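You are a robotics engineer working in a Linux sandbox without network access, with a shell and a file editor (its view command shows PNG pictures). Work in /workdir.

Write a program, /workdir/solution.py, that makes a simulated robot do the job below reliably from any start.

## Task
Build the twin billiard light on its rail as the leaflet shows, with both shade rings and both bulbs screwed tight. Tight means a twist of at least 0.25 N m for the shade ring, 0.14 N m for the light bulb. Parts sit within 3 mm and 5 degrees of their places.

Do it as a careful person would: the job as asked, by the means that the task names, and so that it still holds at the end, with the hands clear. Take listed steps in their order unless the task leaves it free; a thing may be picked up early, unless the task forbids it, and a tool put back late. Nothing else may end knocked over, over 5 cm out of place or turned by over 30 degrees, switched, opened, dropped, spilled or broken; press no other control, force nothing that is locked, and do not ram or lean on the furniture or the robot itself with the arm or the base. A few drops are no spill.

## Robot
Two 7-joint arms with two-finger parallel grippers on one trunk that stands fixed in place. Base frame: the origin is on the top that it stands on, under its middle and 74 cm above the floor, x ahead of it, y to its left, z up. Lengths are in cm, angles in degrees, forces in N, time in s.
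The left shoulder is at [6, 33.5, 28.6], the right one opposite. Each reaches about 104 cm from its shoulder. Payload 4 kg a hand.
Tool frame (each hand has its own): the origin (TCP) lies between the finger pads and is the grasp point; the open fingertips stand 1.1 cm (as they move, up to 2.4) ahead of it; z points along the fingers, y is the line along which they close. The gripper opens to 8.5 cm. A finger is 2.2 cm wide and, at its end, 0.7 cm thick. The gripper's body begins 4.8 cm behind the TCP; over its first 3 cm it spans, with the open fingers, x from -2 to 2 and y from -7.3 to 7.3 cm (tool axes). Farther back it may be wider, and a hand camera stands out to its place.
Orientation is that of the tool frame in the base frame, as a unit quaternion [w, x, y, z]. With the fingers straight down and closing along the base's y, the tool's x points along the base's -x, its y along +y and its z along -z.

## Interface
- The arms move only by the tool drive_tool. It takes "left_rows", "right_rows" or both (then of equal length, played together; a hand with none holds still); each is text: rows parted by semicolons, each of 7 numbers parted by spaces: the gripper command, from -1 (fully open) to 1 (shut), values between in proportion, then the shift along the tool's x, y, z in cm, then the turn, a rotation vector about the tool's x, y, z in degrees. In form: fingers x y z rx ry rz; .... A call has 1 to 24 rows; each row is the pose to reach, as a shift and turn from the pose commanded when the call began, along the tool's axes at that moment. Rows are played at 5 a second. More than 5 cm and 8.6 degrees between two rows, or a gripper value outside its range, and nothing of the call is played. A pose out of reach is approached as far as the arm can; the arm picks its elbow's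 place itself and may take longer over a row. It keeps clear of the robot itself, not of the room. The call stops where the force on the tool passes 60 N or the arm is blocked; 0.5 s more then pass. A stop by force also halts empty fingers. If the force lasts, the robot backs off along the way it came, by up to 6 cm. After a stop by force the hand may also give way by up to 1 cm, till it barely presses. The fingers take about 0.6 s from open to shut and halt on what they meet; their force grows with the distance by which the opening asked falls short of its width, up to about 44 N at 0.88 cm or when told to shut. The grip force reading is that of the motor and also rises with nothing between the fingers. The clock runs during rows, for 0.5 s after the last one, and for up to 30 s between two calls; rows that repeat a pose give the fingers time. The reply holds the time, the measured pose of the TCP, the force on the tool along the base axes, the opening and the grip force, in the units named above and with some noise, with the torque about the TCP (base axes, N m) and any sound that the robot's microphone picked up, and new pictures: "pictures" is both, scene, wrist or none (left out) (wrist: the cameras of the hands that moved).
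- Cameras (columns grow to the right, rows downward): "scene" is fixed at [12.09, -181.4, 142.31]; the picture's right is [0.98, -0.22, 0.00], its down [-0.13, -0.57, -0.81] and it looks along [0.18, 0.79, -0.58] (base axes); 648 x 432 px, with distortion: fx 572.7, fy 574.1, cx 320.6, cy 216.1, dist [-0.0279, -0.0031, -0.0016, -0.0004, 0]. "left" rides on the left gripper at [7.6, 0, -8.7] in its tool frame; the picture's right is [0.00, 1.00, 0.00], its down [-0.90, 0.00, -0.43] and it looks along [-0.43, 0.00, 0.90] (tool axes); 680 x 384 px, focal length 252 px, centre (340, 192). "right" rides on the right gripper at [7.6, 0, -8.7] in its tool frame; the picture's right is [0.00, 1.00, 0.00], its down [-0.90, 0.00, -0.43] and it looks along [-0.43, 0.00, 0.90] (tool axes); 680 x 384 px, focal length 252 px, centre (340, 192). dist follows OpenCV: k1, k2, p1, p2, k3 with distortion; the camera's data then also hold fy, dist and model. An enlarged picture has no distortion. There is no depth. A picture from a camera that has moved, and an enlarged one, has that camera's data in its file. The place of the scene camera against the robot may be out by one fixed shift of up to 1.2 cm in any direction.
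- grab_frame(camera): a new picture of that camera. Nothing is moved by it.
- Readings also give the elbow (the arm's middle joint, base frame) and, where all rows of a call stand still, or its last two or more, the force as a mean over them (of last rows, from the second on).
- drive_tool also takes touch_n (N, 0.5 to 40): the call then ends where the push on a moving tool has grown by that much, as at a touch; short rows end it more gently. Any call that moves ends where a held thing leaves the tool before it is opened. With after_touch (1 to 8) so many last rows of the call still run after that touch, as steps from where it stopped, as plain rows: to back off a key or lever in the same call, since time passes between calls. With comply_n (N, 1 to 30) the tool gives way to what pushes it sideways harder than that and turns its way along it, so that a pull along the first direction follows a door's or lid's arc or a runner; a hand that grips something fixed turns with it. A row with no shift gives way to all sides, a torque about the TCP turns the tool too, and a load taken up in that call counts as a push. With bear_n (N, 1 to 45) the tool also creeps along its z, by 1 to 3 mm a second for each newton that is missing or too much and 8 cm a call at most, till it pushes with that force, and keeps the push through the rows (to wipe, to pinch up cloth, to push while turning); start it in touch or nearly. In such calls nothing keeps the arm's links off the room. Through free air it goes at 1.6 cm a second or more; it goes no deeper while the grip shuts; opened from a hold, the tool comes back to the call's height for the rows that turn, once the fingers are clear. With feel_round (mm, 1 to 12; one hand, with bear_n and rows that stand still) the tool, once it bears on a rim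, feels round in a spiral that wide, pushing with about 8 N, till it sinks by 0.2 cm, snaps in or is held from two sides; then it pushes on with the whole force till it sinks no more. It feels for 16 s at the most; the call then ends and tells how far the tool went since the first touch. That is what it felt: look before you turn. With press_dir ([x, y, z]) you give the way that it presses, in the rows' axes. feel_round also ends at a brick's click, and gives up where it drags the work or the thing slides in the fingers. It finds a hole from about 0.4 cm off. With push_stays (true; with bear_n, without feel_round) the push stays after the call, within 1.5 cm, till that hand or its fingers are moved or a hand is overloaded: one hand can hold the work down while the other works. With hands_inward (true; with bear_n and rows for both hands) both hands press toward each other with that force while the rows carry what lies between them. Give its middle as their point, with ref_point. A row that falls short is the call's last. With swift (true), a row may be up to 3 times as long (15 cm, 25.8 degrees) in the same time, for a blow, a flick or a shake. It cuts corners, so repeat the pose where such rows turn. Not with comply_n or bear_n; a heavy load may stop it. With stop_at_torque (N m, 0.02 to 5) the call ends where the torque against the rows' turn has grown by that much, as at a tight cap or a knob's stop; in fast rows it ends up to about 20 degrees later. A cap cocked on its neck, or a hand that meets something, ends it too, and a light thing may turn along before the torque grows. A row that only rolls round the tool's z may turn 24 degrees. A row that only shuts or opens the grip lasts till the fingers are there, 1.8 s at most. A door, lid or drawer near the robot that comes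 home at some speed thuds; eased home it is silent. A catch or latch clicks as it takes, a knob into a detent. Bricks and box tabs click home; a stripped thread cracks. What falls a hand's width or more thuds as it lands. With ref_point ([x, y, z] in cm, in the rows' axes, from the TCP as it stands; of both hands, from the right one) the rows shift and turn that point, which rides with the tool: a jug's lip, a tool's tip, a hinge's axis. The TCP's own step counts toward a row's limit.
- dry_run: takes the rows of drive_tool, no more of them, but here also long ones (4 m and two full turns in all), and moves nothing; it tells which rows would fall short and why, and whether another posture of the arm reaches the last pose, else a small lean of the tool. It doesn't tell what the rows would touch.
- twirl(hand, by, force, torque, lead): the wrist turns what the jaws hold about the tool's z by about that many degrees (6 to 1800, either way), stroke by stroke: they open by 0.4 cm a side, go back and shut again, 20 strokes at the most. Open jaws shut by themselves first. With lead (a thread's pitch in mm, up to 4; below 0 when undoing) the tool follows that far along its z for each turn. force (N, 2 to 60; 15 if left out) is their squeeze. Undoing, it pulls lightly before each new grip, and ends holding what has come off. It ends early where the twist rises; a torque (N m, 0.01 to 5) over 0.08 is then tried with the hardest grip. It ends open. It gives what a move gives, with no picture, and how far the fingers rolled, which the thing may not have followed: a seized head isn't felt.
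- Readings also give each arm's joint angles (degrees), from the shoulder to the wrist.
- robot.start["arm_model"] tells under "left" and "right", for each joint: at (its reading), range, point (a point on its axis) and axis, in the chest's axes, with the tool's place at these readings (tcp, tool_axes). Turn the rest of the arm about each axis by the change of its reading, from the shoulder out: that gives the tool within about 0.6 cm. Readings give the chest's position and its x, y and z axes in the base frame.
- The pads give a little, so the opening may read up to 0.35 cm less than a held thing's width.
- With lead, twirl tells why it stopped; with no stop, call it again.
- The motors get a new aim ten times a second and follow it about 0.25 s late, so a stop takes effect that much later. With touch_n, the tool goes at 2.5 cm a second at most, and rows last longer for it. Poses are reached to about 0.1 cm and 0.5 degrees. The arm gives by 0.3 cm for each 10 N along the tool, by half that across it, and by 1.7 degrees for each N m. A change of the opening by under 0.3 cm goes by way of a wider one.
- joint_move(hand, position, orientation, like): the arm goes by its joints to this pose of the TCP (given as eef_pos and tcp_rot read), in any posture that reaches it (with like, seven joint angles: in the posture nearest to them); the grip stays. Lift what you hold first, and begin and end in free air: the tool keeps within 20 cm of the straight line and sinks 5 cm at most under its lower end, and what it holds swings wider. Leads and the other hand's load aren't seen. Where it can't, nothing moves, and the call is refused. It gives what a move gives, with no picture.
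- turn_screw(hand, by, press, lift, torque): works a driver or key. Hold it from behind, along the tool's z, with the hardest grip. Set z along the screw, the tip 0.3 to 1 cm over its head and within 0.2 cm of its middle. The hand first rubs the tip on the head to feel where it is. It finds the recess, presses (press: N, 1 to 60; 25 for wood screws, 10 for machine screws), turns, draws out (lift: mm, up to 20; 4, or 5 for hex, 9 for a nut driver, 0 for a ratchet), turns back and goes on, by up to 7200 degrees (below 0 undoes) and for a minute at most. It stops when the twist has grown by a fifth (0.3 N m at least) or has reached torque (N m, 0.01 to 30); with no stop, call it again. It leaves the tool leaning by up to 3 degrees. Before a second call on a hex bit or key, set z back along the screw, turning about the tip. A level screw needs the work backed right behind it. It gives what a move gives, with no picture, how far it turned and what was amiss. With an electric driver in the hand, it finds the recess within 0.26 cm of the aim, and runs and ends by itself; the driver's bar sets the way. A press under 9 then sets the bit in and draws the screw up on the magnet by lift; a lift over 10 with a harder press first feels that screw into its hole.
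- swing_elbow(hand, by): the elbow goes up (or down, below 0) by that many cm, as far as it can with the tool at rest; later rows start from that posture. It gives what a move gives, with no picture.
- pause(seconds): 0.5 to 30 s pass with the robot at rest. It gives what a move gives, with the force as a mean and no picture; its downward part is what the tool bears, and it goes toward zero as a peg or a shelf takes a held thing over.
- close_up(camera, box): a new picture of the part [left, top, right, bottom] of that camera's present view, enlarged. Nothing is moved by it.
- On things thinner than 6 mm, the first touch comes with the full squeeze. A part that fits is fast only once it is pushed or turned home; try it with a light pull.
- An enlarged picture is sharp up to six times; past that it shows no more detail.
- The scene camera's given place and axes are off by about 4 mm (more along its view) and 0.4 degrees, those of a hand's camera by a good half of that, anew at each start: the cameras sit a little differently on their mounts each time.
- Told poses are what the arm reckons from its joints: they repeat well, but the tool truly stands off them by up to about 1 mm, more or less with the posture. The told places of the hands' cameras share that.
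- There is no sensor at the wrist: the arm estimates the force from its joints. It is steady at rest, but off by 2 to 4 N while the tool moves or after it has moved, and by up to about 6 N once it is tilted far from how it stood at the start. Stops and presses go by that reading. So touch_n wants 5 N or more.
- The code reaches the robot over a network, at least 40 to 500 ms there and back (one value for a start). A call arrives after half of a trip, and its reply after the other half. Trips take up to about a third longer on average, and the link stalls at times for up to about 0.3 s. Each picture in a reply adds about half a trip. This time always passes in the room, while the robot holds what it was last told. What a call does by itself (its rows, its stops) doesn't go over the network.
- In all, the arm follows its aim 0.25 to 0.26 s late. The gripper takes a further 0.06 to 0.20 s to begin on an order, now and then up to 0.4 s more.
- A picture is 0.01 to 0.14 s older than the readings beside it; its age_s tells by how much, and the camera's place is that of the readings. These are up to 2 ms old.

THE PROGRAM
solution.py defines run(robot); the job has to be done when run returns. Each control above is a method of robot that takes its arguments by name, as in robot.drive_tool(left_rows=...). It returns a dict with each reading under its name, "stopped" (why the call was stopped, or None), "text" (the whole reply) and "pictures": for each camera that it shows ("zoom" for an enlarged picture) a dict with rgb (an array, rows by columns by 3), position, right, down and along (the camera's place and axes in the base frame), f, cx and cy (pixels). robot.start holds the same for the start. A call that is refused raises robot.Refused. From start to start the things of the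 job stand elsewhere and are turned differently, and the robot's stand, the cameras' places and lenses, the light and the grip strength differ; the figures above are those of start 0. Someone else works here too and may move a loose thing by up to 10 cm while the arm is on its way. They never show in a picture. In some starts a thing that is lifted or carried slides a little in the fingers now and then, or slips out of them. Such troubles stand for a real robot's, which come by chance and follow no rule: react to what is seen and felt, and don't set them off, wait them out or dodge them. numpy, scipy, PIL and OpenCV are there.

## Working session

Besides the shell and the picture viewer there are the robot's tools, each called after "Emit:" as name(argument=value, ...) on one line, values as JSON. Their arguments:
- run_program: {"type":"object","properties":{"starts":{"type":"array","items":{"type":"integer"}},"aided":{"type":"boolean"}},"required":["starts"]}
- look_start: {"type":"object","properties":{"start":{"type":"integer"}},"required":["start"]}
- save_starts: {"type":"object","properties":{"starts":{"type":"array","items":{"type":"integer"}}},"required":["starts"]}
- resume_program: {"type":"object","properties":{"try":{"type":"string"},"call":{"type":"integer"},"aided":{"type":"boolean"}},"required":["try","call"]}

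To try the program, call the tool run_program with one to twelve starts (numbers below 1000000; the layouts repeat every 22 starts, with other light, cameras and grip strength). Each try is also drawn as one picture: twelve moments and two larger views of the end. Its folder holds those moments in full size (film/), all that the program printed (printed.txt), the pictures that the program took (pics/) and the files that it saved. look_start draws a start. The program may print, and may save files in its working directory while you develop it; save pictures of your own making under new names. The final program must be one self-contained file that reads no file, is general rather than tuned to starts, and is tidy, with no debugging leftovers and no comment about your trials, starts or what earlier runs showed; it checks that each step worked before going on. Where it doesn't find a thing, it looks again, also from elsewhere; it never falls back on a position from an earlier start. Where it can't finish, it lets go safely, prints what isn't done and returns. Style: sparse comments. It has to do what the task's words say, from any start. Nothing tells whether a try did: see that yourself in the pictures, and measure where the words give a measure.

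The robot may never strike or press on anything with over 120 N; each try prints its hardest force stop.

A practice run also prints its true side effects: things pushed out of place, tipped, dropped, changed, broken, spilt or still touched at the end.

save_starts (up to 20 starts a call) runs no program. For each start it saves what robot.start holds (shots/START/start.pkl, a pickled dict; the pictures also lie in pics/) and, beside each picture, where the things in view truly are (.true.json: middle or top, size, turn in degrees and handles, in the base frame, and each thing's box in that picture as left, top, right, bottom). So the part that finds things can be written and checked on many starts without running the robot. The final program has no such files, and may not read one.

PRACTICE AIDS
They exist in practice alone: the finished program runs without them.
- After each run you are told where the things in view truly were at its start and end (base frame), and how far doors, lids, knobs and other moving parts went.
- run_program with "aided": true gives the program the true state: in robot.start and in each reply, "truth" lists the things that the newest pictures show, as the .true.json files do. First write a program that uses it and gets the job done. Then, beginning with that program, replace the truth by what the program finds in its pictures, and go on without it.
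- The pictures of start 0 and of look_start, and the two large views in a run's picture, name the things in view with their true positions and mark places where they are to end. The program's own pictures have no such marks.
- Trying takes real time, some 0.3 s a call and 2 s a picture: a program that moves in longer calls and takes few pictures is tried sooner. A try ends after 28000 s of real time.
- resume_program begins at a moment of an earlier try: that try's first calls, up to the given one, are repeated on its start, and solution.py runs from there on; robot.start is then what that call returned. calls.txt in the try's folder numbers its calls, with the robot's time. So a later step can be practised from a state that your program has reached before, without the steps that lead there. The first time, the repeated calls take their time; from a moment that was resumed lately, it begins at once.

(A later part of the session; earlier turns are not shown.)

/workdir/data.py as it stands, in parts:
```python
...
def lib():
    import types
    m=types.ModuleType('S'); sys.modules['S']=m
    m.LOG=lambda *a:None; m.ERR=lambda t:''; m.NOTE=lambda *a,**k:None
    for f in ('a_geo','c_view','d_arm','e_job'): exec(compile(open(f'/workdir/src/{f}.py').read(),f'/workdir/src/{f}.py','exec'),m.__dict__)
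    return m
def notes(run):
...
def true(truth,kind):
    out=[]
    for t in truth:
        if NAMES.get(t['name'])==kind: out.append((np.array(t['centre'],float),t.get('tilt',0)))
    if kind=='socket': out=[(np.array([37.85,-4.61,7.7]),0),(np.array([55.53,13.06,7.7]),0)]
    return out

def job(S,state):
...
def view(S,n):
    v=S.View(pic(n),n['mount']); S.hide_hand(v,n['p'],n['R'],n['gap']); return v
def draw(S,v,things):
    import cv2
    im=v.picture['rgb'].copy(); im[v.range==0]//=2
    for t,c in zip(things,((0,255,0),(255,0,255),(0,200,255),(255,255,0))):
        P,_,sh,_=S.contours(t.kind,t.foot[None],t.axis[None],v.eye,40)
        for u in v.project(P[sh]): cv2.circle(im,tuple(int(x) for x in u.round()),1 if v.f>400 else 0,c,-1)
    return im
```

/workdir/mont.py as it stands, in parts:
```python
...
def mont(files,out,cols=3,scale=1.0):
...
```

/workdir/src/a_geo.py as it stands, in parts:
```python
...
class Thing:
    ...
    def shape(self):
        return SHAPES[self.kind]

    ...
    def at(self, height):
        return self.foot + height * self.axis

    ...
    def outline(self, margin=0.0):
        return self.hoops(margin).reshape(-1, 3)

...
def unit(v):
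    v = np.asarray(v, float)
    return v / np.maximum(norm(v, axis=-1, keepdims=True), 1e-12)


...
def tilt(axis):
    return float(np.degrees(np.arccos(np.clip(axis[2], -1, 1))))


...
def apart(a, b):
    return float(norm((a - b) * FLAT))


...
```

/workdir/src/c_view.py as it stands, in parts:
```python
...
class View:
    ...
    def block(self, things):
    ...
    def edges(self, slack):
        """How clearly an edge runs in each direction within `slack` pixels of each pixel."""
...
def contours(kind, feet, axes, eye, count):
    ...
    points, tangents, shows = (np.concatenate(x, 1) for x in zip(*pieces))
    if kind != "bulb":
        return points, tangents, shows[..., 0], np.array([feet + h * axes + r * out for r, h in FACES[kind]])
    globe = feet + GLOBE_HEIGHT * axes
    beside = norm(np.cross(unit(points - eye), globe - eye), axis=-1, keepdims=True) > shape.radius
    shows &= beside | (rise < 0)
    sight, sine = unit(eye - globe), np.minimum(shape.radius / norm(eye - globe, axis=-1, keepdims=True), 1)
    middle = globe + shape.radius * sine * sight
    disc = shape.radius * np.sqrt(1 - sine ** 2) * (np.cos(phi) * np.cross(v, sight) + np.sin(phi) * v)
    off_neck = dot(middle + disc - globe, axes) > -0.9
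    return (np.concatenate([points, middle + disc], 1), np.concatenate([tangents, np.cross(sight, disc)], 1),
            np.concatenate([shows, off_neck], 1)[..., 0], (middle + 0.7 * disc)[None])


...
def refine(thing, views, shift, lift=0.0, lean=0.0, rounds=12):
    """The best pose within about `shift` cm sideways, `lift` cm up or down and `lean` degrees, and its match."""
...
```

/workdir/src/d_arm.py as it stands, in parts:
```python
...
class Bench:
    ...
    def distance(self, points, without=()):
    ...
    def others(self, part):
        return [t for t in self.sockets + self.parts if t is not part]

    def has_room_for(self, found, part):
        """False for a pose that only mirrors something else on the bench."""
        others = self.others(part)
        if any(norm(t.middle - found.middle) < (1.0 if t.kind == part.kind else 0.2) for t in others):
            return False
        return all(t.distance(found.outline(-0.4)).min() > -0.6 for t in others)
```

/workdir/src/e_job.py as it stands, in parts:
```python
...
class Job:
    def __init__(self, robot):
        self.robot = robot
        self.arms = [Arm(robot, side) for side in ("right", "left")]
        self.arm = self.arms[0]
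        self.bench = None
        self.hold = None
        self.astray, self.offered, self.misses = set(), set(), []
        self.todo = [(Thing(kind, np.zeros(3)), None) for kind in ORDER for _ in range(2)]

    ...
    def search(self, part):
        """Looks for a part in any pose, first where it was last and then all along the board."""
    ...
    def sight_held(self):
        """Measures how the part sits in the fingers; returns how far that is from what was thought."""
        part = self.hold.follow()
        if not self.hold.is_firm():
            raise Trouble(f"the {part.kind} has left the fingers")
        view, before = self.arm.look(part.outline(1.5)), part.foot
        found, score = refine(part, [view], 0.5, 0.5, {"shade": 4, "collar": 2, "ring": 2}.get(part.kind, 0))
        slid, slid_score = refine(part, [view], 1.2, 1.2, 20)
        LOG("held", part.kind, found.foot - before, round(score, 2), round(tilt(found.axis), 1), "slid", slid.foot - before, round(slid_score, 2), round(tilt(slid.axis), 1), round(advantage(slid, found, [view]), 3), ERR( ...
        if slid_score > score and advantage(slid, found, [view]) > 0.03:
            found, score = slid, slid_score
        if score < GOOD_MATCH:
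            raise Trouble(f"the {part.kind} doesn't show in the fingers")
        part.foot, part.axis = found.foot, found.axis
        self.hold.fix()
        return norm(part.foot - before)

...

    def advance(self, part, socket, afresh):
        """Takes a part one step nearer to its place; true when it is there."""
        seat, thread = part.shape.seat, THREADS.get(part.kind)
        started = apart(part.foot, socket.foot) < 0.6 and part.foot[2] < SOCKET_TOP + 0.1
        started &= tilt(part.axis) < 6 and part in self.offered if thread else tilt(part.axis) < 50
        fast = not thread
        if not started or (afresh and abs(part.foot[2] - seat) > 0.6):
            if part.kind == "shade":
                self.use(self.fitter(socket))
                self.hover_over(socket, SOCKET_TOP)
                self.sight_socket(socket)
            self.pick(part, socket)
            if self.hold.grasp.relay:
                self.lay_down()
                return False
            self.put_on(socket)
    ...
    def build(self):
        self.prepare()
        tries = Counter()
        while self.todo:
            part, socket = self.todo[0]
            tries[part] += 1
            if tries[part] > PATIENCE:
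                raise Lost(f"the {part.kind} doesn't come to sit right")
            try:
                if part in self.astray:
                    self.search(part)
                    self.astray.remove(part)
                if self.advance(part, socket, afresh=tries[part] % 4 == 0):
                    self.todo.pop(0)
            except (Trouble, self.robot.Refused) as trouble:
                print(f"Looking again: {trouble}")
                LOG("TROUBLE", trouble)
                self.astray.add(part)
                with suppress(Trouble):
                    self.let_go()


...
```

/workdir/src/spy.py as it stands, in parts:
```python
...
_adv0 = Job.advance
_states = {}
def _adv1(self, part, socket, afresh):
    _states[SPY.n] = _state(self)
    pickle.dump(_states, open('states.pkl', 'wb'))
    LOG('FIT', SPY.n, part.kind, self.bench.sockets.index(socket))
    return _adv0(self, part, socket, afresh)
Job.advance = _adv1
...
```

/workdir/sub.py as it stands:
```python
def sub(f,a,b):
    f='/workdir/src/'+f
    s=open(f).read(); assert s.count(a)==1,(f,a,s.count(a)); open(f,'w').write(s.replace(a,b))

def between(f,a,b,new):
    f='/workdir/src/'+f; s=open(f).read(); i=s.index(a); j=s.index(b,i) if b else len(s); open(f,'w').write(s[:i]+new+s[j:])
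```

```bash
cd /workdir; for s in 14 17 18 21 22; do echo == $s; W=170 ./ev 027_start$s | grep -B4 -m1 "TROUBLE the bulb"; done; python - <<'E'
import sys,re; sys.path.insert(0,'/workdir')
from data import *; from mont import mont
ims=[]
for s in (14,17,18,21,22,11):
    L=open(f'runs/027_start{s}/log.txt').read().split('\n')
    i=next((i for i,l in enumerate(L) if l.startswith('TROUBLE the bulb')),None) or max(i for i,l in enumerate(L) if l.startswith('put bulb'))
    n=int([l for l in L[:i] if l.startswith('  ')][-1].split()[0])
    N=[m for m in notes(f'027_start{s}') if m['by']=='sight_held' and m['n']<=n+1]
    print(s,n,N[-1]['n']); ims.append(N[-1]['file'])
mont(ims,'/tmp/m.png',3,0.7)
E
```

```text
== 14
socket [0.02 0.01 -0. ] 0.91
held bulb [0.47 -0.22 -0.65] 0.6 0.5 slid [0.64 -0.42 -1.4 ] 0.6 11.7 0.014 TRUE [54.6 13.4 15.8] tilt 14
held bulb [0.61 -0.18 0.46] 0.56 0.3 slid [0.84 -0.46 -0.36] 0.61 15.5 0.047 TRUE [54. 13.7 15.4] tilt 14
held bulb [0.89 -0.43 -0.03] 0.53 0.1 slid [1.11 -0.51 0.06] 0.55 8.1 0.02 TRUE [54.4 13.5 16.2] tilt 29
TROUBLE the bulb doesn't show in the fingers
== 17
held bulb [0.05 -0.02 0.08] 0.64 0.4 slid [0.06 -0.04 0.04] 0.64 0.3 0.001 ERR [-0.11 0.05 0.01] tilt 0/0
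socket [-0. -0. -0.] 0.94
held bulb [-0.08 -0. -0.14] 0.65 0.6 slid [0.63 -0.33 -1.8 ] 0.69 14.8 0.052 ERR [-0.13 0.01 -0.13] tilt 1/1
held bulb [-0.23 0.15 0.16] 0.5 0.1 slid [0.74 -0.35 -0.26] 0.55 17.6 0.036 TRUE [56.1 12.8 16.8] tilt 14
TROUBLE the bulb doesn't show in the fingers
== 18
held bulb [-0.05 -0.01 -0.06] 0.68 0.1 slid [0.59 -0.23 -2.41] 0.67 16.9 0.05 ERR [-0.01 -0.03 -0. ] tilt 0/0
held bulb [0.02 -0.02 0.01] 0.69 0.3 slid [0.66 -0.44 -0.09] 0.74 8.5 0.065 ERR [0.05 -0.05 0.05] tilt 0/0
held bulb [-0.02 0.01 -0.01] 0.59 0.2 slid [0.01 0.12 -1.78] 0.64 11.4 0.046 ERR [0.1 -0.08 -0.19] tilt 0/9
held bulb [0.95 -0.62 -0.18] 0.49 0.1 slid [1.28 -0.72 0.22] 0.51 2.5 0.019 TRUE [56.4 12.6 17. ] tilt 20
TROUBLE the bulb doesn't show in the fingers
== 21
held bulb [0. -0.03 0.07] 0.62 0.0 slid [0.03 -0.05 0.05] 0.63 0.5 0.004 ERR [-0.04 0.06 0.07] tilt 0/0
socket [0.04 -0.05 -0. ] 0.92
held bulb [-0.06 0.03 -0.12] 0.64 0.0 slid [0.66 -0.33 -1.95] 0.69 16.2 0.05 ERR [-0.03 0.02 0.01] tilt 0/0
held bulb [-0.04 0.06 -0.13] 0.48 0.2 slid [0.5 -0.31 -0.68] 0.53 17.0 0.048 TRUE [56.3 12.8 16.9] tilt 16
TROUBLE the bulb doesn't show in the fingers
== 22
held bulb [-0.02 0.01 -0.04] 0.58 0.3 slid [1.02 -0.84 0.14] 0.62 14.1 0.038 ERR [0.23 -0.26 -0.15] tilt 0/11
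held bulb [0.53 -0.19 -0.66] 0.61 0.2 slid [1.12 -0.65 0.17] 0.62 14.1 0.02 TRUE [55. 13.5 15.3] tilt 25
held bulb [0.46 -0.25 0.09] 0.51 0.2 slid [0.86 -0.53 -0.34] 0.57 13.7 0.043 TRUE [54.5 13.6 16. ] tilt 25
held bulb [0.58 -0.33 -0.63] 0.45 0.1 slid [1.28 -0.85 0.47] 0.5 7.7 0.016 TRUE [54.8 13.6 16.6] tilt 39
TROUBLE the bulb doesn't show in the fingers
14 552 553
17 509 510
18 507 508
21 526 527
22 550 551
11 516 512
```

View /tmp/m.png

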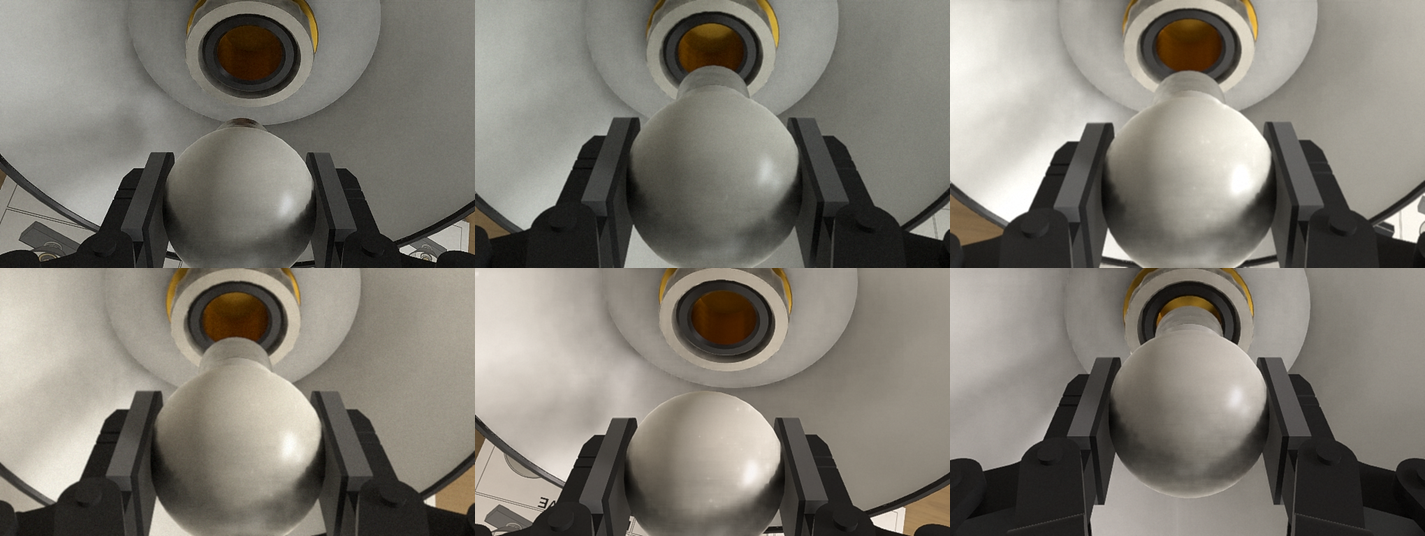

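```bash
cd /workdir && cat > dev/slides.py <<'E'
import re,glob,sys,numpy as np
np.set_printoptions(precision=2,suppress=True)
for f in sorted(glob.glob('/workdir/runs/'+sys.argv[1]+'/log.txt')):
    prev=None;kind=None;forced=False
    for l in open(f):
        if l.startswith('FIT'): kind=l.split()[2:4]; prev=None; forced=False
        if l.startswith(('put','TROUBLE')): prev=None; forced=True
        if l.startswith('FORCED'): forced=True
        m=re.search(r'IN \[([^\]]*)\]',l)
        if 'left the tool' in l and l.startswith('  ') and not forced: print(f.split('/')[3],kind,'DROP',l.split()[0],re.search(r' g [\d.]+ [\d.]+',l).group(0))
        if m and not forced:
            v=np.array(m.group(1).split(),float); g=float(re.search(r' g ([\d.]+)',l).group(1))
            t=re.findall(r"\('%s', \([^)]*\), (\d+)\)"%kind[0],l)
            if prev is not None and np.linalg.norm(v-prev)>0.27 and not (kind[0]=='gasket' and g>1.5): print(f.split('/')[3],kind,l.split()[0],prev,v-prev,'g',g,'tilt',t[:1])
            prev=v
E
python dev/slides.py '02[1-7]*' | grep -v "027.*bulb" | cut -c1-140
```

```text
021_start1 ['gasket', '0'] 144 [-0.05 -0.03  1.31] [ 0.07 -2.27  0.88] g 1.09 tilt ['1']
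021_start1 ['gasket', '1'] 199 [-0.3  -0.02  1.11] [ 0.28 -2.29  1.  ] g 1.12 tilt ['1']
021_start9 ['gasket', '0'] 143 [0.03 0.03 1.12] [-0.07  2.28  1.02] g 1.09 tilt ['0']
021_start9 ['gasket', '1'] 203 [-0.3  -0.09  1.23] [0.26 2.43 1.02] g 1.04 tilt ['1']
022_start1 ['washer', '1'] DROP 327  g 0.0 30.1
023_start1 ['gasket', '0'] 194 [-0.05  0.02  1.42] [ 0.02 -2.34  0.75] g 1.09 tilt ['0']
023_start1 ['gasket', '1'] 266 [-0.22 -0.    1.1 ] [0.23 2.3  1.04] g 1.04 tilt ['1']
023_start2 ['gasket', '0'] 138 [0.13 0.06 1.09] [-0.14  2.39  1.04] g 1.12 tilt ['1']
023_start2 ['gasket', '1'] 214 [-0.31  0.03  1.01] [0.3  2.31 1.13] g 1.05 tilt ['0']
023_start3 ['gasket', '0'] 142 [-0.14 -0.04  0.91] [ 0.18 -2.3   1.22] g 1.09 tilt ['0']
023_start3 ['gasket', '1'] 215 [-0.43 -0.04  1.7 ] [ 0.44 -2.33  0.38] g 1.12 tilt ['0']
023_start4 ['gasket', '0'] 144 [0.05 0.01 1.12] [-0.12  2.31  1.06] g 1.08 tilt ['1']
023_start4 ['gasket', '1'] 204 [-0.4   0.08  1.44] [0.35 2.22 0.76] g 1.08 tilt ['0']
023_start5 ['gasket', '0'] 142 [-0.04  0.04  1.21] [-0.08 -2.35  1.02] g 1.03 tilt ['1']
023_start5 ['gasket', '1'] 190 [-0.41  0.06  1.3 ] [0.34 2.32 0.86] g 1.03 tilt ['0']
023_start6 ['gasket', '0'] 145 [0.11 0.07 1.09] [-0.12  2.29  1.34] g 1.09 tilt ['5']
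023_start6 ['gasket', '1'] 203 [-0.26  0.02  1.21] [0.25 2.36 1.  ] g 1.02 tilt ['0']
023_start6 ['shade', '1'] 246 [-0.37 -6.01  6.83] [0.13 0.12 0.65] g 0.26 tilt ['1']
023_start7 ['gasket', '0'] 142 [ 0.02 -0.02  0.98] [-0.03  2.33  1.21] g 1.05 tilt ['0']
023_start7 ['gasket', '1'] 196 [-0.41  0.04  1.26] [0.4  2.29 0.95] g 1.05 tilt ['0']
023_start7 ['gasket', '1'] DROP 198  g 0.0 20.9
023_start8 ['gasket', '0'] 140 [-0.03  0.    1.51] [ 0.04 -2.28  0.66] g 1.03 tilt ['0']
023_start8 ['gasket', '1'] 189 [-0.41 -0.04  1.33] [0.28 2.29 0.93] g 1.08 tilt ['1']
023_start8 ['shade', '1'] 222 [-0.48 -5.97  6.92] [0.12 0.01 0.64] g 0.23 tilt ['1']
023_start9 ['gasket', '0'] 157 [ 0.05 -0.03  1.1 ] [-0.02 -2.36  1.11] g 1.12 tilt ['0']
023_start9 ['gasket', '1'] 205 [-0.36 -0.06  1.43] [0.36 2.33 0.85] g 1.04 tilt ['0']Traceback (most recent call last):
  File "/workdir/dev/slides.py", line 13, in <module>
    t=re.findall(r"\('%s', \([^)]*\), (\d+)\)"%kind[0],l)
                                               ~~~~^^^
TypeError: 'NoneType' object is not subscriptable
```

```bash
cd /workdir && python dev/slides.py '027*' | grep bulb | head; X='^(survey|calibrated|socket|put|shade check|held)'; W=170 ./ev 027_start20 "$X" | grep -B4 -A4 TROUBLE;  W=170 ./ev 027_start21 "$X" | grep -m1 -B4 -A4 TROUBLE; grep -h glance runs/027*/log.txt | cut -c1-150
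```

```text
choose gasket right 0.3 [44.16 -17.25 4.17] yaw 45 z [0. 0. -1.] 1.1 False [22. 37. 0. 113. 0. 30. 23.]
confirm gasket [-0.08 0.14 0.01] 0.95 1.0 ERR [0.09 -0.02 -0.04] tilt 0/0
confirm gasket [-0.01 -0.01 -0.04] 0.94 0.875 ERR [0.08 -0.03 -0.08] tilt 0/0
confirm gasket [0.02 0.03 -0. ] 0.96 0.75 ERR [0.1 -0. -0.08] tilt 0/0
TROUBLE the right arm stopped: stopped in row 11 (right hand): the held thing left the tool; the commanded pose is now the measured one
search gasket [34.62 -7.74 0. ] [([34.0, -7.5, 6.9], 45, 0.75), ([34.0, -7.5, 6.9], 45, 0.75), ([34.0, -7.5, 6.9], 45, 0.75)] TRUE [34. -7.5 6.9] tilt 45
closer [34.01 -7.49 6.93] [-0.52 -0.48 0.71] 0.92 ERR [0.01 0.01 0.03] tilt 45/45
FIT 161 gasket 0
choose gasket right 4.1 [31.46 -6.59 9.09] yaw 43 z [0.12 0.12 -0.99] 1.1 False [46. 23. 0. 129. 2. 19. -5.]
--
choose gasket right 14.6 [37.45 -4.33 13.79] yaw 91 z [-0.54 -0.01 -0.84] 1.1 False [31. 46. 0. 78. -16. 85. 66.]
confirm gasket [-0.04 0.06 0.04] 0.93 0.8125 ERR [0.22 0.11 0.3 ] tilt 33/26
confirm gasket [-0.05 0. -0.12] 0.92 0.8125 ERR [0.18 0.12 0.18] tilt 33/26
confirm gasket [-0.11 -0.13 -0.24] 0.9 0.75 ERR [0.07 -0.01 -0.05] tilt 32/26
TROUBLE the fingers missed the gasket
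search gasket [37.97 -4.41 0. ] [([37.9, -4.4, 10.3], 22, 0.77), ([37.9, -4.4, 10.3], 24, 0.76), ([38.0, -4.4, 10.3], 24, 0.76)] ERR [0.07 0.09 -0.05] tilt 32/22
closer [37.9 -4.44 10.27] [0.2 0.33 0.92] 0.88 ERR [-0. 0.06 0.07] tilt 23/22
FIT 220 gasket 0
inspect gasket [-0.03 -0.03 0.07] 0.92 askew [-0.03 -0.02 0.07] 1 0.91 -0.001 ERR [0.01 0.02 0.02] tilt 0/0
--
FIT 460 ring 0
choose ring right 0.8 [30.42 -36.55 4.1 ] yaw 0 z [-0.09 0. -1. ] 5.4 False [-8. 29. 0. 138. 2. 18. 6.]
confirm ring [-0.26 0.17 -0.08] 0.89 1.0 ERR [0.05 0.02 -0.08] tilt 0/0
confirm ring [-0.82 0.59 -0. ] 0.03 1.0 TRUE [25.1 -27.8 2.4] tilt 0
TROUBLE the ring isn't where it was
search ring [30.05 -36.38 0. ] [([25.1, -27.8, 2.5], 1, 0.71), ([25.1, -27.8, 2.5], 1, 0.71), ([25.1, -27.8, 2.4], 4, 0.7)] TRUE [25.1 -27.8 2.4] tilt 0
closer [25.07 -27.83 2.43] [-0. -0.01 1. ] 0.92 ERR [-0.03 -0.03 0.03] tilt 1/0
FIT 485 ring 0
choose ring right 1.6 [25.44 -27.73 4.23] yaw 15 z [-0.25 -0.07 -0.97] 5.4 False [15. 31. 0. 137. 0. 27. 0.]
FIT 48 collar 1
choose collar left 1.5 [68.11 1.25 5.56] yaw 0 z [0.17 0. -0.98] 5.8 False [29. 60. 0. 55. 6. 56. -32.]
confirm collar [-0.03 0.54 -0. ] 0.89 1.0 ERR [0.04 -0.02 -0. ] tilt 0/0
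confirm collar [-0.33 1.04 0.01] 0.04 1.0 TRUE [63.3 7.2 3.6] tilt 0
TROUBLE the collar isn't where it was
search collar [68.24 1.78 0. ] [([63.3, 7.2, 3.7], 0, 0.7), ([63.3, 7.1, 3.7], 4, 0.68), ([63.0, 7.2, 3.7], 11, 0.63)] TRUE [63.3 7.2 3.6] tilt 0
closer [63.34 7.17 3.58] [-0. 0. 1.] 0.84 ERR [0.04 -0.03 -0.02] tilt 0/0
FIT 74 collar 1
choose collar left 0.1 [63.34 7.17 5.4 ] yaw -30 z [0. 0. -1.] 5.8 False [24. 57. 0. 62. 0. 61. 6.]
glance shade [71.06 28.93  1.7 ] [71.11 29.34  1.7 ] 0.66 ERR [ 0.01 -0.06  0.  ] tilt 0/0
```

```bash
cd /workdir && sed -i "s/prev=None;kind=None;forced=False/prev=None;kind=['x'];forced=False/; s/if l.startswith(('put','TROUBLE')): prev=None; forced=True/if l.startswith(('put','TROUBLE')): prev=None; forced=True\n        if l.startswith('choose'): prev=None; forced=False/" dev/slides.py; python dev/slides.py '02[1-7]*' | cut -c1-140; python - <<'E'
import re,glob
# wedged gaskets etc: inspect lines with true tilt >3
for f in sorted(glob.glob('runs/02[1-7]*/log.txt')):
    for l in open(f):
        if l.startswith('inspect'):
            m=re.search(r'tilt (?:\d+/)?(\d+)\s*$',l)
            if m and 3<int(m.group(1))<177: print(f.split('/')[1],' '.join(l.split())[:150])
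E
cat runs/02[1-7]*/log.txt | grep -c "^put gasket"; W=200 ./lg 027_start20 "FIT 161" 0 50 | grep -v "close\b" | tail -22
```

```text
022_start1 ['washer', '1'] DROP 327  g 0.0 30.1
023_start6 ['shade', '1'] 246 [-0.37 -6.01  6.83] [0.13 0.12 0.65] g 0.26 tilt ['1']
023_start7 ['gasket', '1'] DROP 198  g 0.0 20.9
023_start8 ['shade', '1'] 222 [-0.48 -5.97  6.92] [0.12 0.01 0.64] g 0.23 tilt ['1']
023_start8 ['bulb', '0'] 403 [ 1.35 -0.47  0.12] [-0.23  0.01 -0.34] g 4.37 tilt ['96']
023_start8 ['bulb', '0'] 419 [ 1.49 -0.45  0.8 ] [-0.07  0.02 -0.41] g 4.37 tilt ['97']
026_start0 ['gasket', '1'] DROP 545  g 0.0 35.2
026_start0 ['gasket', '1'] 545 [ 0.03 -2.39  2.1 ] [ 0.89 -1.15  8.71] g 0.0 tilt ['0']
026_start4 ['washer', '0'] DROP 415  g 0.0 35.5
026_start5 ['washer', '0'] DROP 359  g 0.15 1.0
026_start6 ['shade', '0'] 552 [ 0.11 -5.95  6.8 ] [ 0.47 -0.02  0.15] g 0.45 tilt ['4']
026_start6 ['bulb', '0'] 600 [-0.77 -0.02  2.44] [ 0.21  0.22 -0.09] g 4.29 tilt ['14']
026_start7 ['bulb', '0'] 766 [1.74 0.02 1.31] [-0.22  0.17 -0.07] g 4.29 tilt ['11']
026_start7 ['bulb', '0'] 767 [1.52 0.19 1.24] [-0.54 -0.06 -0.11] g 4.29 tilt ['12']
027_start20 ['gasket', '0'] DROP 143  g 0.0 33.7
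027_start20 ['gasket', '0'] 143 [-0.05 -2.38  2.18] [-0.31 -0.66  6.66] g 0.0 tilt ['45']
021_start9 inspect gasket [-0.14 -0.05 0.4 ] 0.76 askew [-0. -0. 1.4] 18 0.95 0.133 ERR [-0.15 -0.06 -0.95] tilt 0/15
023_start4 inspect gasket [-0.25 -0.1 0.13] 0.77 askew [-0.08 0.01 1.49] 27 0.85 0.13 TRUE [37.8 -4.5 10.1] tilt 16
023_start6 inspect gasket [-0.28 -0.11 0.13] 0.78 askew [-0. -0.04 1.38] 14 0.95 0.099 TRUE [37.8 -4.6 10.1] tilt 14
023_start6 inspect gasket [-0.22 0.21 0.09] 0.79 askew [-0.06 -0.01 1.2 ] 17 0.95 0.091 TRUE [55.5 13.1 10. ] tilt 16
023_start7 inspect gasket [-0.28 -0.1 0.17] 0.79 askew [ 0.01 -0.03 1.4 ] 16 0.95 0.094 TRUE [37.8 -4.6 10.1] tilt 14
023_start7 inspect bulb [ 0.68 -0.41 -0.76] 0.45 askew [ 1.52 -0.25 -2.26] 13 0.62 0.104 TRUE [54.9 14.3 12.4] tilt 86
026_start2 inspect gasket [-0.15 -0.02 0.24] 0.74 askew [-0.04 0.02 1.49] 34 0.87 0.145 TRUE [37.9 -4.6 10. ] tilt 14
027_start11 inspect gasket [-0.16 -0.27 0.06] 0.74 askew [-0.03 -0. 1.44] 13 0.94 0.123 TRUE [37.9 -4.6 10.1] tilt 14
027_start14 inspect bulb [ 0.45 -0.26 -0.37] 0.19 askew [ 0.73 -1.75 0.09] 19 0.77 0.197 ERR [-0.64 -0.13 -0.32] tilt 0/23
027_start15 inspect gasket [-0.24 -0. 0.26] 0.76 askew [ 0.05 -0.02 1.39] 20 0.96 0.102 TRUE [55.5 13. 10. ] tilt 19
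027_start16 inspect gasket [-0.34 -0.16 -0.04] 0.78 askew [ 0.04 -0.07 1.38] 10 0.92 0.096 TRUE [37.8 -4.6 10.1] tilt 13
027_start17 inspect gasket [-0.23 0.03 0.14] 0.74 askew [-0.04 0.04 1.14] 16 0.95 0.11 TRUE [55.5 13.1 9.9] tilt 17
027_start20 inspect gasket [-0. 0.02 0.02] 0.75 askew [0.17 0.15 1.76] 34 0.94 0.16 TRUE [37.9 -4.4 10.2] tilt 26
027_start21 inspect bulb [ 0.44 -0.17 -0.27] 0.18 askew [ 0.21 -1.67 0.25] 26 0.84 0.163 ERR [-0.92 0.09 -0.12] tilt 0/31
027_start22 inspect bulb [ 0.33 -0.16 -0.23] 0.12 askew [1.35 1.38 0.41] 32 0.69 0.182 TRUE [56.8 12.1 13.1] tilt 33
59
socket [-0.01 -0.01 -0. ] 0.89
inspect gasket [-0. 0.02 0.02] 0.75 askew [0.17 0.15 1.76] 34 0.94 0.16 TRUE [37.9 -4.4 10.2] tilt 26
FIT 190 gasket 0
choose gasket right 14.6 [37.45 -4.33 13.79] yaw 91 z [-0.54 -0.01 -0.84] 1.1 False [31. 46. 0. 78. -16. 85. 66.]
 191 t318 r [39.12 -4.34 18.2 ] q [19 47 -23 71 -2 91 53] F [2 -1 0] g 2.19 0.1 
confirm gasket [-0.04 0.06 0.04] 0.93 0.8125 ERR [0.22 0.11 0.3 ] tilt 33/26
 194 t320 r [39.02 -4.25 16.38] q [18 49 -23 72 -2 89 54] F [1 -2 2] g 2.19 0.0 
confirm gasket [-0.05 0. -0.12] 0.92 0.8125 ERR [0.18 0.12 0.18] tilt 33/26
 196 t322 r [37.39 -4.19 13.71] q [19 49 -23 78 -2 83 53] F [1 0 1] g 2.19 0.1 
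confirm gasket [-0.11 -0.13 -0.24] 0.9 0.75 ERR [0.07 -0.01 -0.05] tilt 32/26
 198 t324 r [37.26 -4.41 13.5 ] q [19 49 -23 78 -2 82 54] F [2 0 1] g 2.19 0.1 
 199 t325 r [37.27 -4.41 13.51] q [19 49 -23 78 -2 82 54] F [1 -1 1] g 0.0 33.8 ('gasket', (37.9, -4.5, 10.2), 23)
 200 t326 r [37.27 -4.41 13.5 ] q [19 49 -23 78 -2 82 54] F [1 -1 1] g 2.19 0.0 ('gasket', (37.9, -4.5, 10.2), 22)
 201 t327 r [38.86 -4.33 15.97] q [19 49 -23 73 -2 88 54] F [1 -2 1] g 2.19 0.1 
TROUBLE the fingers missed the gasket
 202 t329 r [38.9 -4.39 18.98] q [19 47 -23 71 -2 92 53] F [0 -1 -1] g 2.19 0.0 
 203 t334 r [34.45 -0.5 24.34] q [60 20 6 95 9 65 -101] F [0 0 -1] g 0.8 0.1 
 204 t336 r [34.33 -0.36 24.63] q [61 21 7 93 8 68 -105] F [0 0 -1] g 0.8 0.0 
 206 t341 r [35.83 4.75 22.86] q [53 49 -18 56 25 106 22] F [0 -1 2] g 0.8 0.1 
 207 t342 r [35.88 5.21 22.82] q [57 49 -18 57 31 106 29] F [0 -1 1] g 0.8 0.1 
 209 t348 r [47.36 -7.45 22.81] q [20 48 3 57 -22 104 -35] F [0 0 1] g 0.8 0.2 
 211 t351 r [41.69 -1.07 24.7 ] q [39 41 -6 61 3 98 -3] F [1 -2 1] g 0.8 0.1 
```

```bash
cd /workdir
for s in 14 22; do W=190 ./ev 027_start$s | grep -A6 -m1 "TROUBLE the bulb"; done;  W=190 ./ev 027_start21 '^(held|confirm|socket|shade check|search)' | tail -32
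```

```text
TROUBLE the bulb doesn't show in the fingers
socket in search [-0.22 -0.31 -0. ] 0.17
search bulb [57.76 12.48 0. ] [([57.3, 12.8, 14.9], 22, 0.56), ([57.3, 12.7, 14.8], 22, 0.56), ([42.8, 25.6, 5.3], 38, 0.38)] TRUE [56.6 12.9 13.2] tilt 23
closer [43.26 25.69 5.75] [0.43 0.16 0.89] 0.38 TRUE [56.6 12.9 13.2] tilt 23
closer [42.65 25.54 5.16] [-0.01 -0.24 0.97] 0.42 TRUE [56.6 12.9 13.2] tilt 23
socket in search [0. 1.01 -0. ] 0.0
search bulb [52.36 15.53 0. ] [([57.3, 12.7, 14.8], 45, 0.38), ([36.3, 23.6, 2.2], 84, 0.36), ([42.3, 29.6, 1.8], 127, 0.36)] TRUE [56.6 12.9 13.2] tilt 23
TROUBLE the bulb doesn't show in the fingers
socket in search [-0.15 -0.39 -0. ] 0.17
search bulb [57.42 11.49 0. ] [([57.5, 11.3, 14.6], 33, 0.52), ([57.5, 11.3, 14.6], 33, 0.52), ([48.1, 28.5, 18.4], 1, 0.34)] TRUE [56.7 12.1 13.1] tilt 33
closer [49. 5.6 3.42] [0.54 -0.61 -0.58] 0.3 TRUE [56.7 12.1 13.1] tilt 33
closer [43.06 0.99 15.46] [0.72 0.68 -0.15] 0.21 TRUE [37.8 -4.6 12.2] tilt 0
socket in search [0.11 1.41 -0. ] 0.15
search bulb [52.35 15.48 0. ] [([57.5, 11.4, 14.7], 33, 0.52), ([57.5, 11.4, 14.7], 32, 0.52), ([57.5, 11.4, 14.7], 33, 0.51)] TRUE [56.7 12.1 13.1] tilt 33
FIT 780 bulb 1
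choose bulb left 0.6 [61.41 -4.85 8.24] yaw -30 z [0.08 -0.04 -1. ] 4.5 False [34. 57. 0. 55. 0. 62. -5.]
TROUBLE the bulb doesn't show in the fingers
closer [61.43 -4.96 7.74] [-0.12 0.06 0.99] 0.76 ERR [0.23 -0.17 0.11] tilt 8/0
FIT 829 bulb 1
choose bulb left 0.6 [61.38 -4.94 8.24] yaw -30 z [0.08 -0.04 -1. ] 4.5 False [34. 57. 0. 55. 0. 62. -5.]
TROUBLE the bulb doesn't show in the fingers
closer [61.53 -4.93 7.75] [-0.13 0.07 0.99] 0.76 ERR [0.24 -0.14 0.12] tilt 8/0
FIT 876 bulb 1
choose bulb left 0.5 [61.5 -4.92 8.35] yaw -27 z [0.05 -0.03 -1. ] 4.5 False [34. 59. 0. 51. 0. 66. -7.]
TROUBLE the bulb doesn't show in the fingers
closer [61.52 -4.89 7.75] [-0.04 0.04 1. ] 0.75 ERR [0.09 -0.05 0.1 ] tilt 3/0
FIT 921 bulb 1
choose bulb left 0.6 [61.48 -4.87 8.24] yaw -30 z [0.08 -0.04 -1. ] 4.5 False [34. 57. 0. 55. 0. 62. -5.]
TROUBLE the left arm stopped: it fell short
closer [61.56 -4.9 7.74] [-0.12 0.06 0.99] 0.75 ERR [0.26 -0.09 0.11] tilt 8/0
FIT 969 bulb 1
choose bulb left 0.6 [61.51 -4.87 8.24] yaw -30 z [0.08 -0.04 -1. ] 4.5 False [34. 58. 0. 55. 0. 62. -5.]
TROUBLE the bulb doesn't show in the fingers
closer [61.53 -4.93 7.77] [-0.05 0.03 1. ] 0.75 ERR [0.11 -0.07 0.12] tilt 3/0
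FIT 1014 bulb 1
choose bulb left 0.6 [61.49 -4.9 8.24] yaw -30 z [0.08 -0.04 -1. ] 4.5 False [34. 58. 0. 55. 0. 62. -5.]
TROUBLE the left arm stopped: it fell short
closer [61.38 -4.97 7.74] [-0.12 0.06 0.99] 0.77 ERR [0.17 -0.18 0.11] tilt 8/0
FIT 1060 bulb 1
choose bulb left 0.6 [61.33 -4.95 8.24] yaw -30 z [0.08 -0.04 -1. ] 4.5 False [35. 57. 0. 55. 0. 62. -5.]
put bulb [55.71 12.99 9.61]
inspect bulb [0.44 -0.17 -0.27] 0.18 askew [0.21 -1.67 0.25] 26 0.84 0.163 ERR [-0.92 0.09 -0.12] tilt 0/31
FIT 1090 bulb 1
choose bulb left 1.4 [57.94 12.66 15.31] yaw -9 z [-0.18 0.03 -0.98] 4.5 False [20. 49. 0. 61. -2. 80. -10.]
put bulb [55.42 13.12 9.34]
inspect bulb [-0.02 0.03 0.04] 0.86 askew [0.5 -0.13 0.11] 5 0.79 0.0 ERR [-0.01 0.02 0.09] tilt 0/0
```

```bash
cd /workdir && cat > dev/v9.py <<'E'
import sys; sys.path.insert(0,'/workdir')
from data import *; from mont import mont
import cv2
S=lib()
ims=[]
for run in ('027_start18','027_start17'):
    N=[n for n in notes(run) if n.get('file') and n['by']=='sight_held' and n['state']['things'][n['state']['todo'][0][0]][0]=='bulb']
    R=[n for n in N if n['side']=='right'];L=[n for n in N if n['side']=='left']
    for n in (R[1:2] if run[-1]=='8' else [])+L[:2]:
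        v=view(S,n); c=min(true(n['truth'],'bulb'),key=lambda t:np.linalg.norm(t[0]-n['p']))[0]
        t=S.Thing('bulb',c-[0,0,3.9])
        f,s=S.refine(t,[v],0.5,0.5); g,z=S.refine(t,[v],1.2,1.2,20)
        print(n['n'],v.f,s,z,f.middle-t.middle,g.middle-t.middle,S.tilt(g.axis))
        ims.append(draw(S,v,[f,g])[:,140:540]); ims.append(np.dstack([v.edges(0).max(0)]*3)[:,140:540])
mont(ims,'/tmp/m.png',4,1)
E
python dev/v9.py
```

```text
450 571.6 0.7236447520184545 0.725896700143472 [-0.01 -0.14 -0.04] [-0.07 -0.18 -0.08] 1.0094744202205674
489 600.0 0.6422279056550156 0.6487472766884532 [ 0.   -0.06 -0.02] [-0.03 -0.03 -0.06] 0.6801756783071188
496 600.0 0.6797101449275362 0.591804362194316 [-0.01 -0.01 -0.03] [-0.67  0.21 -1.7 ] 13.291493609001861
501 578.4 0.636732966567922 0.6424419413155333 [-0.12  0.05 -0.01] [-0.14  0.05 -0.02] 0.3325282238118115
506 578.4 0.6369453044375645 0.6900409881466711 [-0.11  0.01 -0.13] [-0.75  0.26 -1.98] 15.775573021142165
```

View /tmp/m.png

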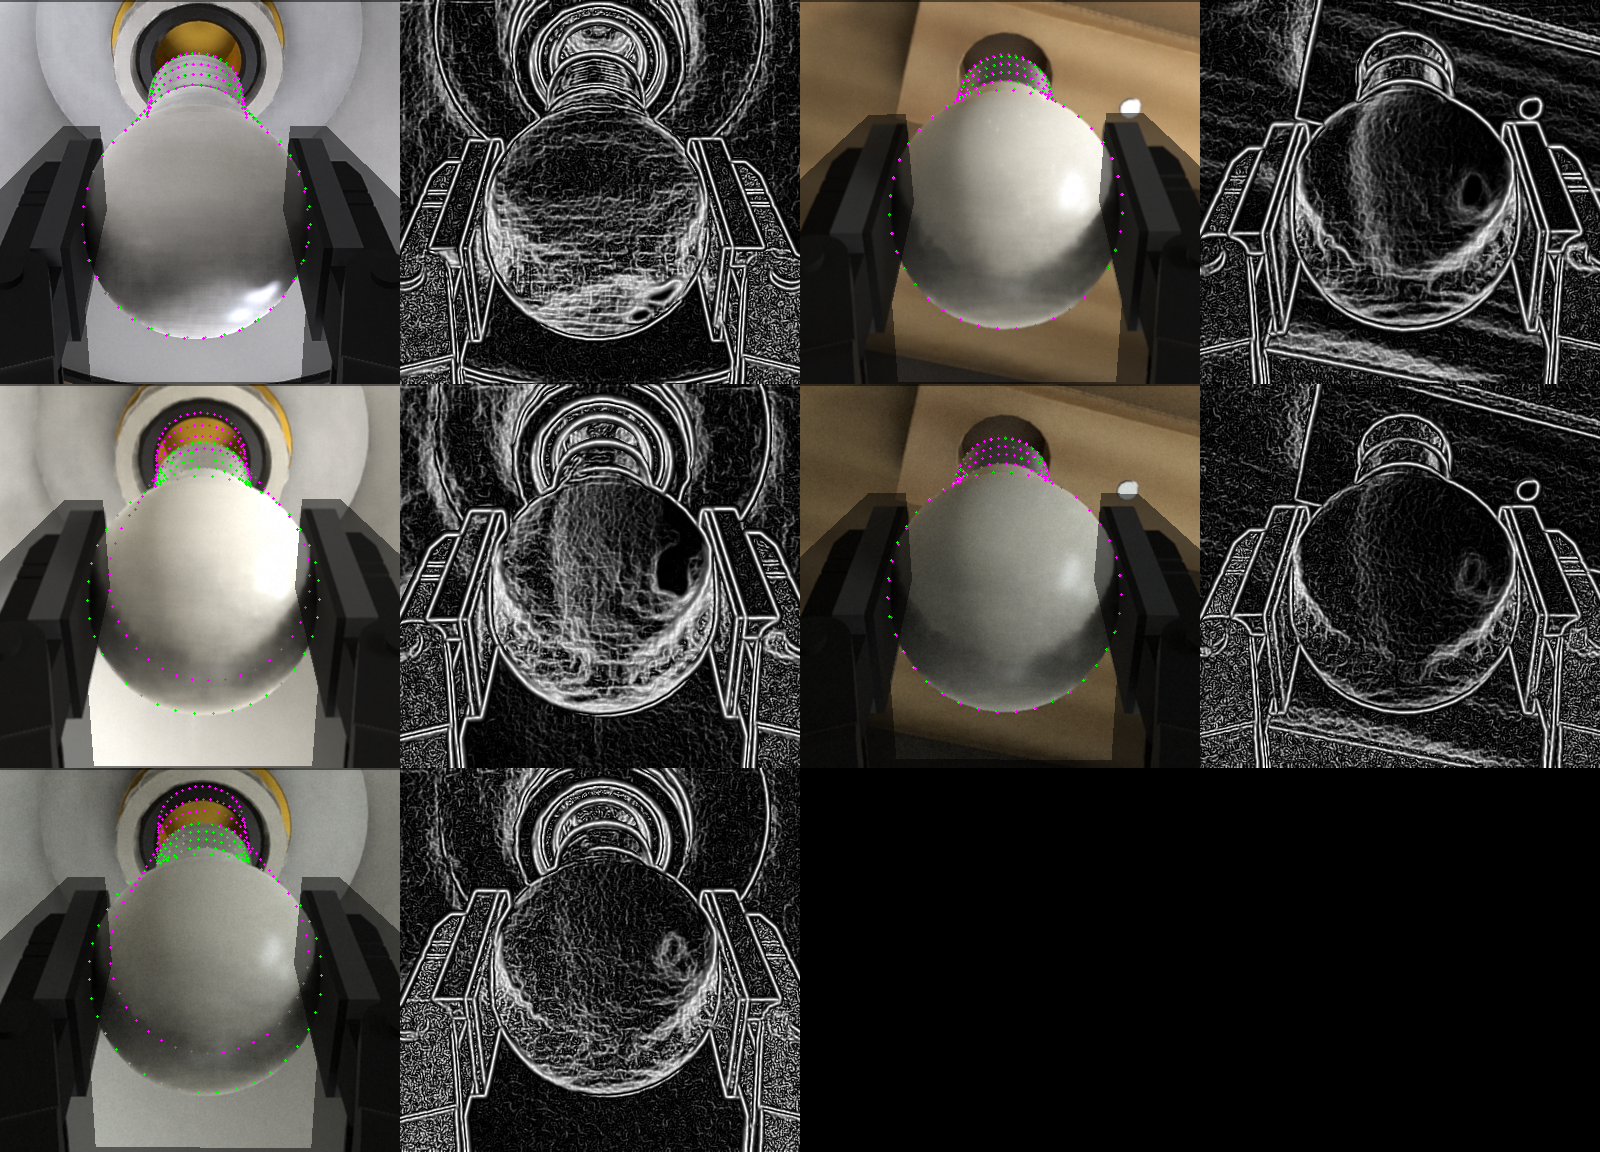

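```bash
cd /workdir && cat dev/v6.py && python - <<'E'
from sub import *
f='c_view.py'
sub(f,'''    disc = shape.radius * np.sqrt(1 - sine ** 2) * (np.cos(phi)''','''    phi = np.linspace(0, 2 * np.pi, 3 * count, endpoint=False)[:, None]
    disc = shape.radius * np.sqrt(1 - sine ** 2) * (np.cos(phi)''')
sub(f,'''(middle + 0.7 * disc)[None])''','''(middle + 0.7 * disc[:, ::3])[None])''')
f='e_job.py'
sub(f,'''refine(part, [view], 1.2, 1.2, 20)''','''refine(part, [view], 1.2, 1.2, 0 if part.kind == "bulb" and tilt(part.axis) < 45 else 20)''')
sub(f,'''    def advance(self, part, socket, afresh):''','''    def advance(self, part, socket):''')
sub(f,'''(afresh and abs(part.foot[2] - seat) > 0.6):''','''(self.nudges >= 3 and abs(part.foot[2] - seat) > 0.6):
            self.nudges = 0''')
sub(f,'''        fast = not thread
''','''        fast = not thread
        self.nudges += 1
''')
sub(f,'''self.advance(part, socket, afresh=tries[part] % 4 == 0)''','''self.advance(part, socket)''')
sub(f,'''        self.astray, self.offered, self.misses = set(), set(), []
''','''        self.astray, self.offered, self.misses, self.nudges = set(), set(), [], 0
''')
f='d_arm.py'
sub(f,'''        return all(t.distance(found.outline(-0.4)).min() > -0.6 for t in others)''','''        if any(apart(found.foot, s.foot) < 1 for s in self.sockets) and found.foot[2] > found.shape.seat - 0.5:
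            return True
        return all(t.distance(found.outline(-0.4)).min() > -0.6 for t in others)''')
sub('spy.py','def _adv1(self, part, socket, afresh):','def _adv1(self, part, socket):')
sub('spy.py','_adv0(self, part, socket, afresh)','_adv0(self, part, socket)')
E
cat > dev/v10.py <<'E'
# offline: all 'closer' verifications of a kind, redone with the current code
import sys,re; sys.path.insert(0,'/workdir')
from data import *
S=lib(); kind=sys.argv[1]
for run in sys.argv[2:]:
    N=notes(run); L=open(f'/workdir/runs/{run}/log.txt').read().split('\n'); last=0; k=None; done=[]
    for l in L:
        if l.startswith('  '): last=int(l.split()[0])
        if l.startswith('search'): k=l.split()[1]
        if l.startswith('closer') and k==kind:
            mid,ax=[np.array(x.split(),float) for x in re.findall(r'\[([^\]]*)\]',l)[:2]]
            if any(np.linalg.norm(mid-d)<1 for d in done): continue
            done.append(mid)
            M=[n for n in N if n.get('file') and n['by'] in('look_round','<listcomp>') and n['n']<=last+1][-3:]
            j=job(S,M[0]['state']); part=j.todo[0][0]
            V=[view(S,n).block(j.bench.others(part)) for n in M]
            t=S.Thing(kind,np.zeros(3),S.unit(ax)); t.foot=mid-t.middle
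            f,s=S.refine(t,V,0.6,0.6,15)
            T=[x for n in M for x in true(n['truth'],kind)]; c=f.at(f.shape.height/2)
            e=min(T,key=lambda x:np.linalg.norm(x[0]-c)) if T else (c+99,0)
            old=l.split(']')[2].split()[0]
            print(run,last,mid,'old',old,'new %.2f'%s,('ERR %s tilt %.0f/%d'%(c-e[0],S.tilt(f.axis),e[1])) if np.linalg.norm(c-e[0])<2.5 else 'false')
E
python dev/v10.py bulb 026_start6 026_start7 026_start9 027_start21 027_start22 027_start18
```

```text
import sys,time; sys.path.insert(0,'/workdir')
from data import *
S=lib()
# v6.py run:n,n ...
for a in sys.argv[1:]:
    r,ns=a.split(':'); N=notes(r)
    for k,n in enumerate(N):
        if n['tag']!='search' or (ns and str(n['n']) not in ns.split(',')): continue
        j=job(S,n['state']); part=j.todo[0][0]; t=time.time()
        V=[view(S,m).block([x for x in j.bench.sockets+j.bench.parts if x is not part]) for m in N[k-n['count']:k]]
        P=j.bench.resting_poses(part,n['place'],20); t1=time.time()
        res=[(f,s) for f,s in S.detect(part.kind,*P,V,10,0.8,12) if j.bench.has_room_for(f,part)]
        T=[x for m in N[k-n['count']:k] for x in true(m['truth'],part.kind) if all(np.linalg.norm(x[0]-o.at(o.shape.height/2))>1 for o in j.bench.parts if o is not part and o.kind==part.kind)]
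        if not T: T=[(np.zeros(3),-1)]
        print(r[-2:],n['n'],part.kind,T[0][0],T[0][1],'|',*[f'{np.linalg.norm(f.at(f.shape.height/2)-T[0][0]):.1f}/{S.tilt(f.axis):.0f}/{s:.2f}' for f,s in res[:4]],f'{t1-t:.0f}+{time.time()-t1:.0f}s',flush=True)
026_start6 340 [ 45.48 -19.89   3.78] old 0.71 new 0.71 ERR [-0.08  0.01 -0.05] tilt 79/80
026_start6 372 [ 47.88 -18.59   3.74] old 0.69 new 0.67 ERR [-0.24 -0.08 -0.  ] tilt 82/80
026_start6 429 [34.53 -1.12 14.19] old 0.19 new 0.14 false
026_start6 446 [ 24.95 -38.3    3.81] old 0.5 new 0.62 ERR [-0.33 -1.68 -1.33] tilt 8/80
026_start6 466 [44.08  2.91  3.49] old 0.27 new 0.29 false
026_start6 658 [58.75  1.16  7.34] old 0.81 new 0.88 ERR [0.06 0.09 0.08] tilt 1/0
026_start7 599 [ 54.42 -10.51   7.61] old 0.7 new 0.79 ERR [-0.05  0.07  0.02] tilt 19/18
026_start7 635 [36.83 -8.44 11.31] old 0.66 new 0.69 ERR [-0.08  0.01 -0.05] tilt 87/89
026_start7 709 [37.9  -8.7  11.39] old 0.73 new 0.72 ERR [-0.15 -0.03 -0.07] tilt 79/80
026_start7 742 [ 36.   -20.72   3.75] old 0.76 new 0.75 ERR [-0.27 -0.05 -0.1 ] tilt 81/80
026_start9 497 [32.34 -9.19  5.22] old 0.4 new 0.36 false
026_start9 504 [45.13  2.06  6.63] old 0.26 new 0.33 false
026_start9 555 [45.35  2.26  4.13] old 0.29 new 0.30 false
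026_start9 578 [36.02  4.94 16.33] old 0.24 new 0.22 false
026_start9 586 [36.34  4.23 17.25] old 0.26 new 0.24 false
026_start9 612 [84.47 22.59  7.8 ] old 0.6 new 0.56 false
026_start9 628 [85.07 21.43  8.22] old 0.51 new 0.60 false
026_start9 634 [85.78 21.21  5.96] old 0.32 new 0.43 false
026_start9 648 [85.91 21.    4.76] old 0.28 new 0.34 false
026_start9 666 [51.28 30.11 14.89] old 0.07 new 0.15 false
026_start9 741 [44.53  2.38  5.49] old 0.34 new 0.33 false
026_start9 779 [ 28.89 -34.21   5.35] old 0.2 new 0.25 false
026_start9 870 [36.73  5.7  16.32] old 0.26 new 0.22 false
026_start9 882 [32.71 -9.71  6.11] old 0.41 new 0.38 false
026_start9 891 [43.68  3.1   3.51] old 0.39 new 0.42 false
027_start21 548 [61.42 -5.01  7.79] old 0.74 new 0.83 ERR [ 0.08 -0.04  0.13] tilt 2/0
027_start22 572 [49.    5.6   3.42] old 0.3 new 0.31 false
027_start22 581 [43.06  0.99 15.46] old 0.21 new 0.25 false
027_start22 602 [36.56  3.72 16.34] old 0.21 new 0.23 false
027_start22 609 [44.44  2.13  4.1 ] old 0.29 new 0.30 false
027_start22 647 [57.87 16.09 14.39] old 0.3 new 0.32 false
027_start22 654 [57.68 14.91 14.15] old 0.34 new 0.31 ERR [-0.16  2.09 -0.49] tilt 44/33
027_start22 687 [48.04  5.82  5.34] old 0.26 new 0.37 false
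027_start22 709 [31.9  -2.89 19.01] old 0.26 new 0.21 false
027_start22 735 [ 32.13 -11.58  17.25] old 0.16 new 0.23 false
027_start22 778 [57.41 11.38 14.58] old 0.75 new 0.81 ERR [ 0.01 -0.15  0.08] tilt 33/33
027_start22 809 [56.79 16.62 16.03] old 0.31 new 0.34 false
027_start22 832 [61.73 18.88 18.7 ] old 0.18 new 0.17 false
027_start22 855 [32.25 -9.33  4.08] old 0.28 new 0.29 false
027_start22 863 [45.49  2.23  5.04] old 0.34 new 0.34 false
027_start22 889 [ 36.05 -12.89  16.64] old 0.22 new 0.23 false
027_start18 530 [61.58 -5.04  7.7 ] old 0.76 new 0.85 ERR [ 0.07 -0.1   0.04] tilt 3/0
```

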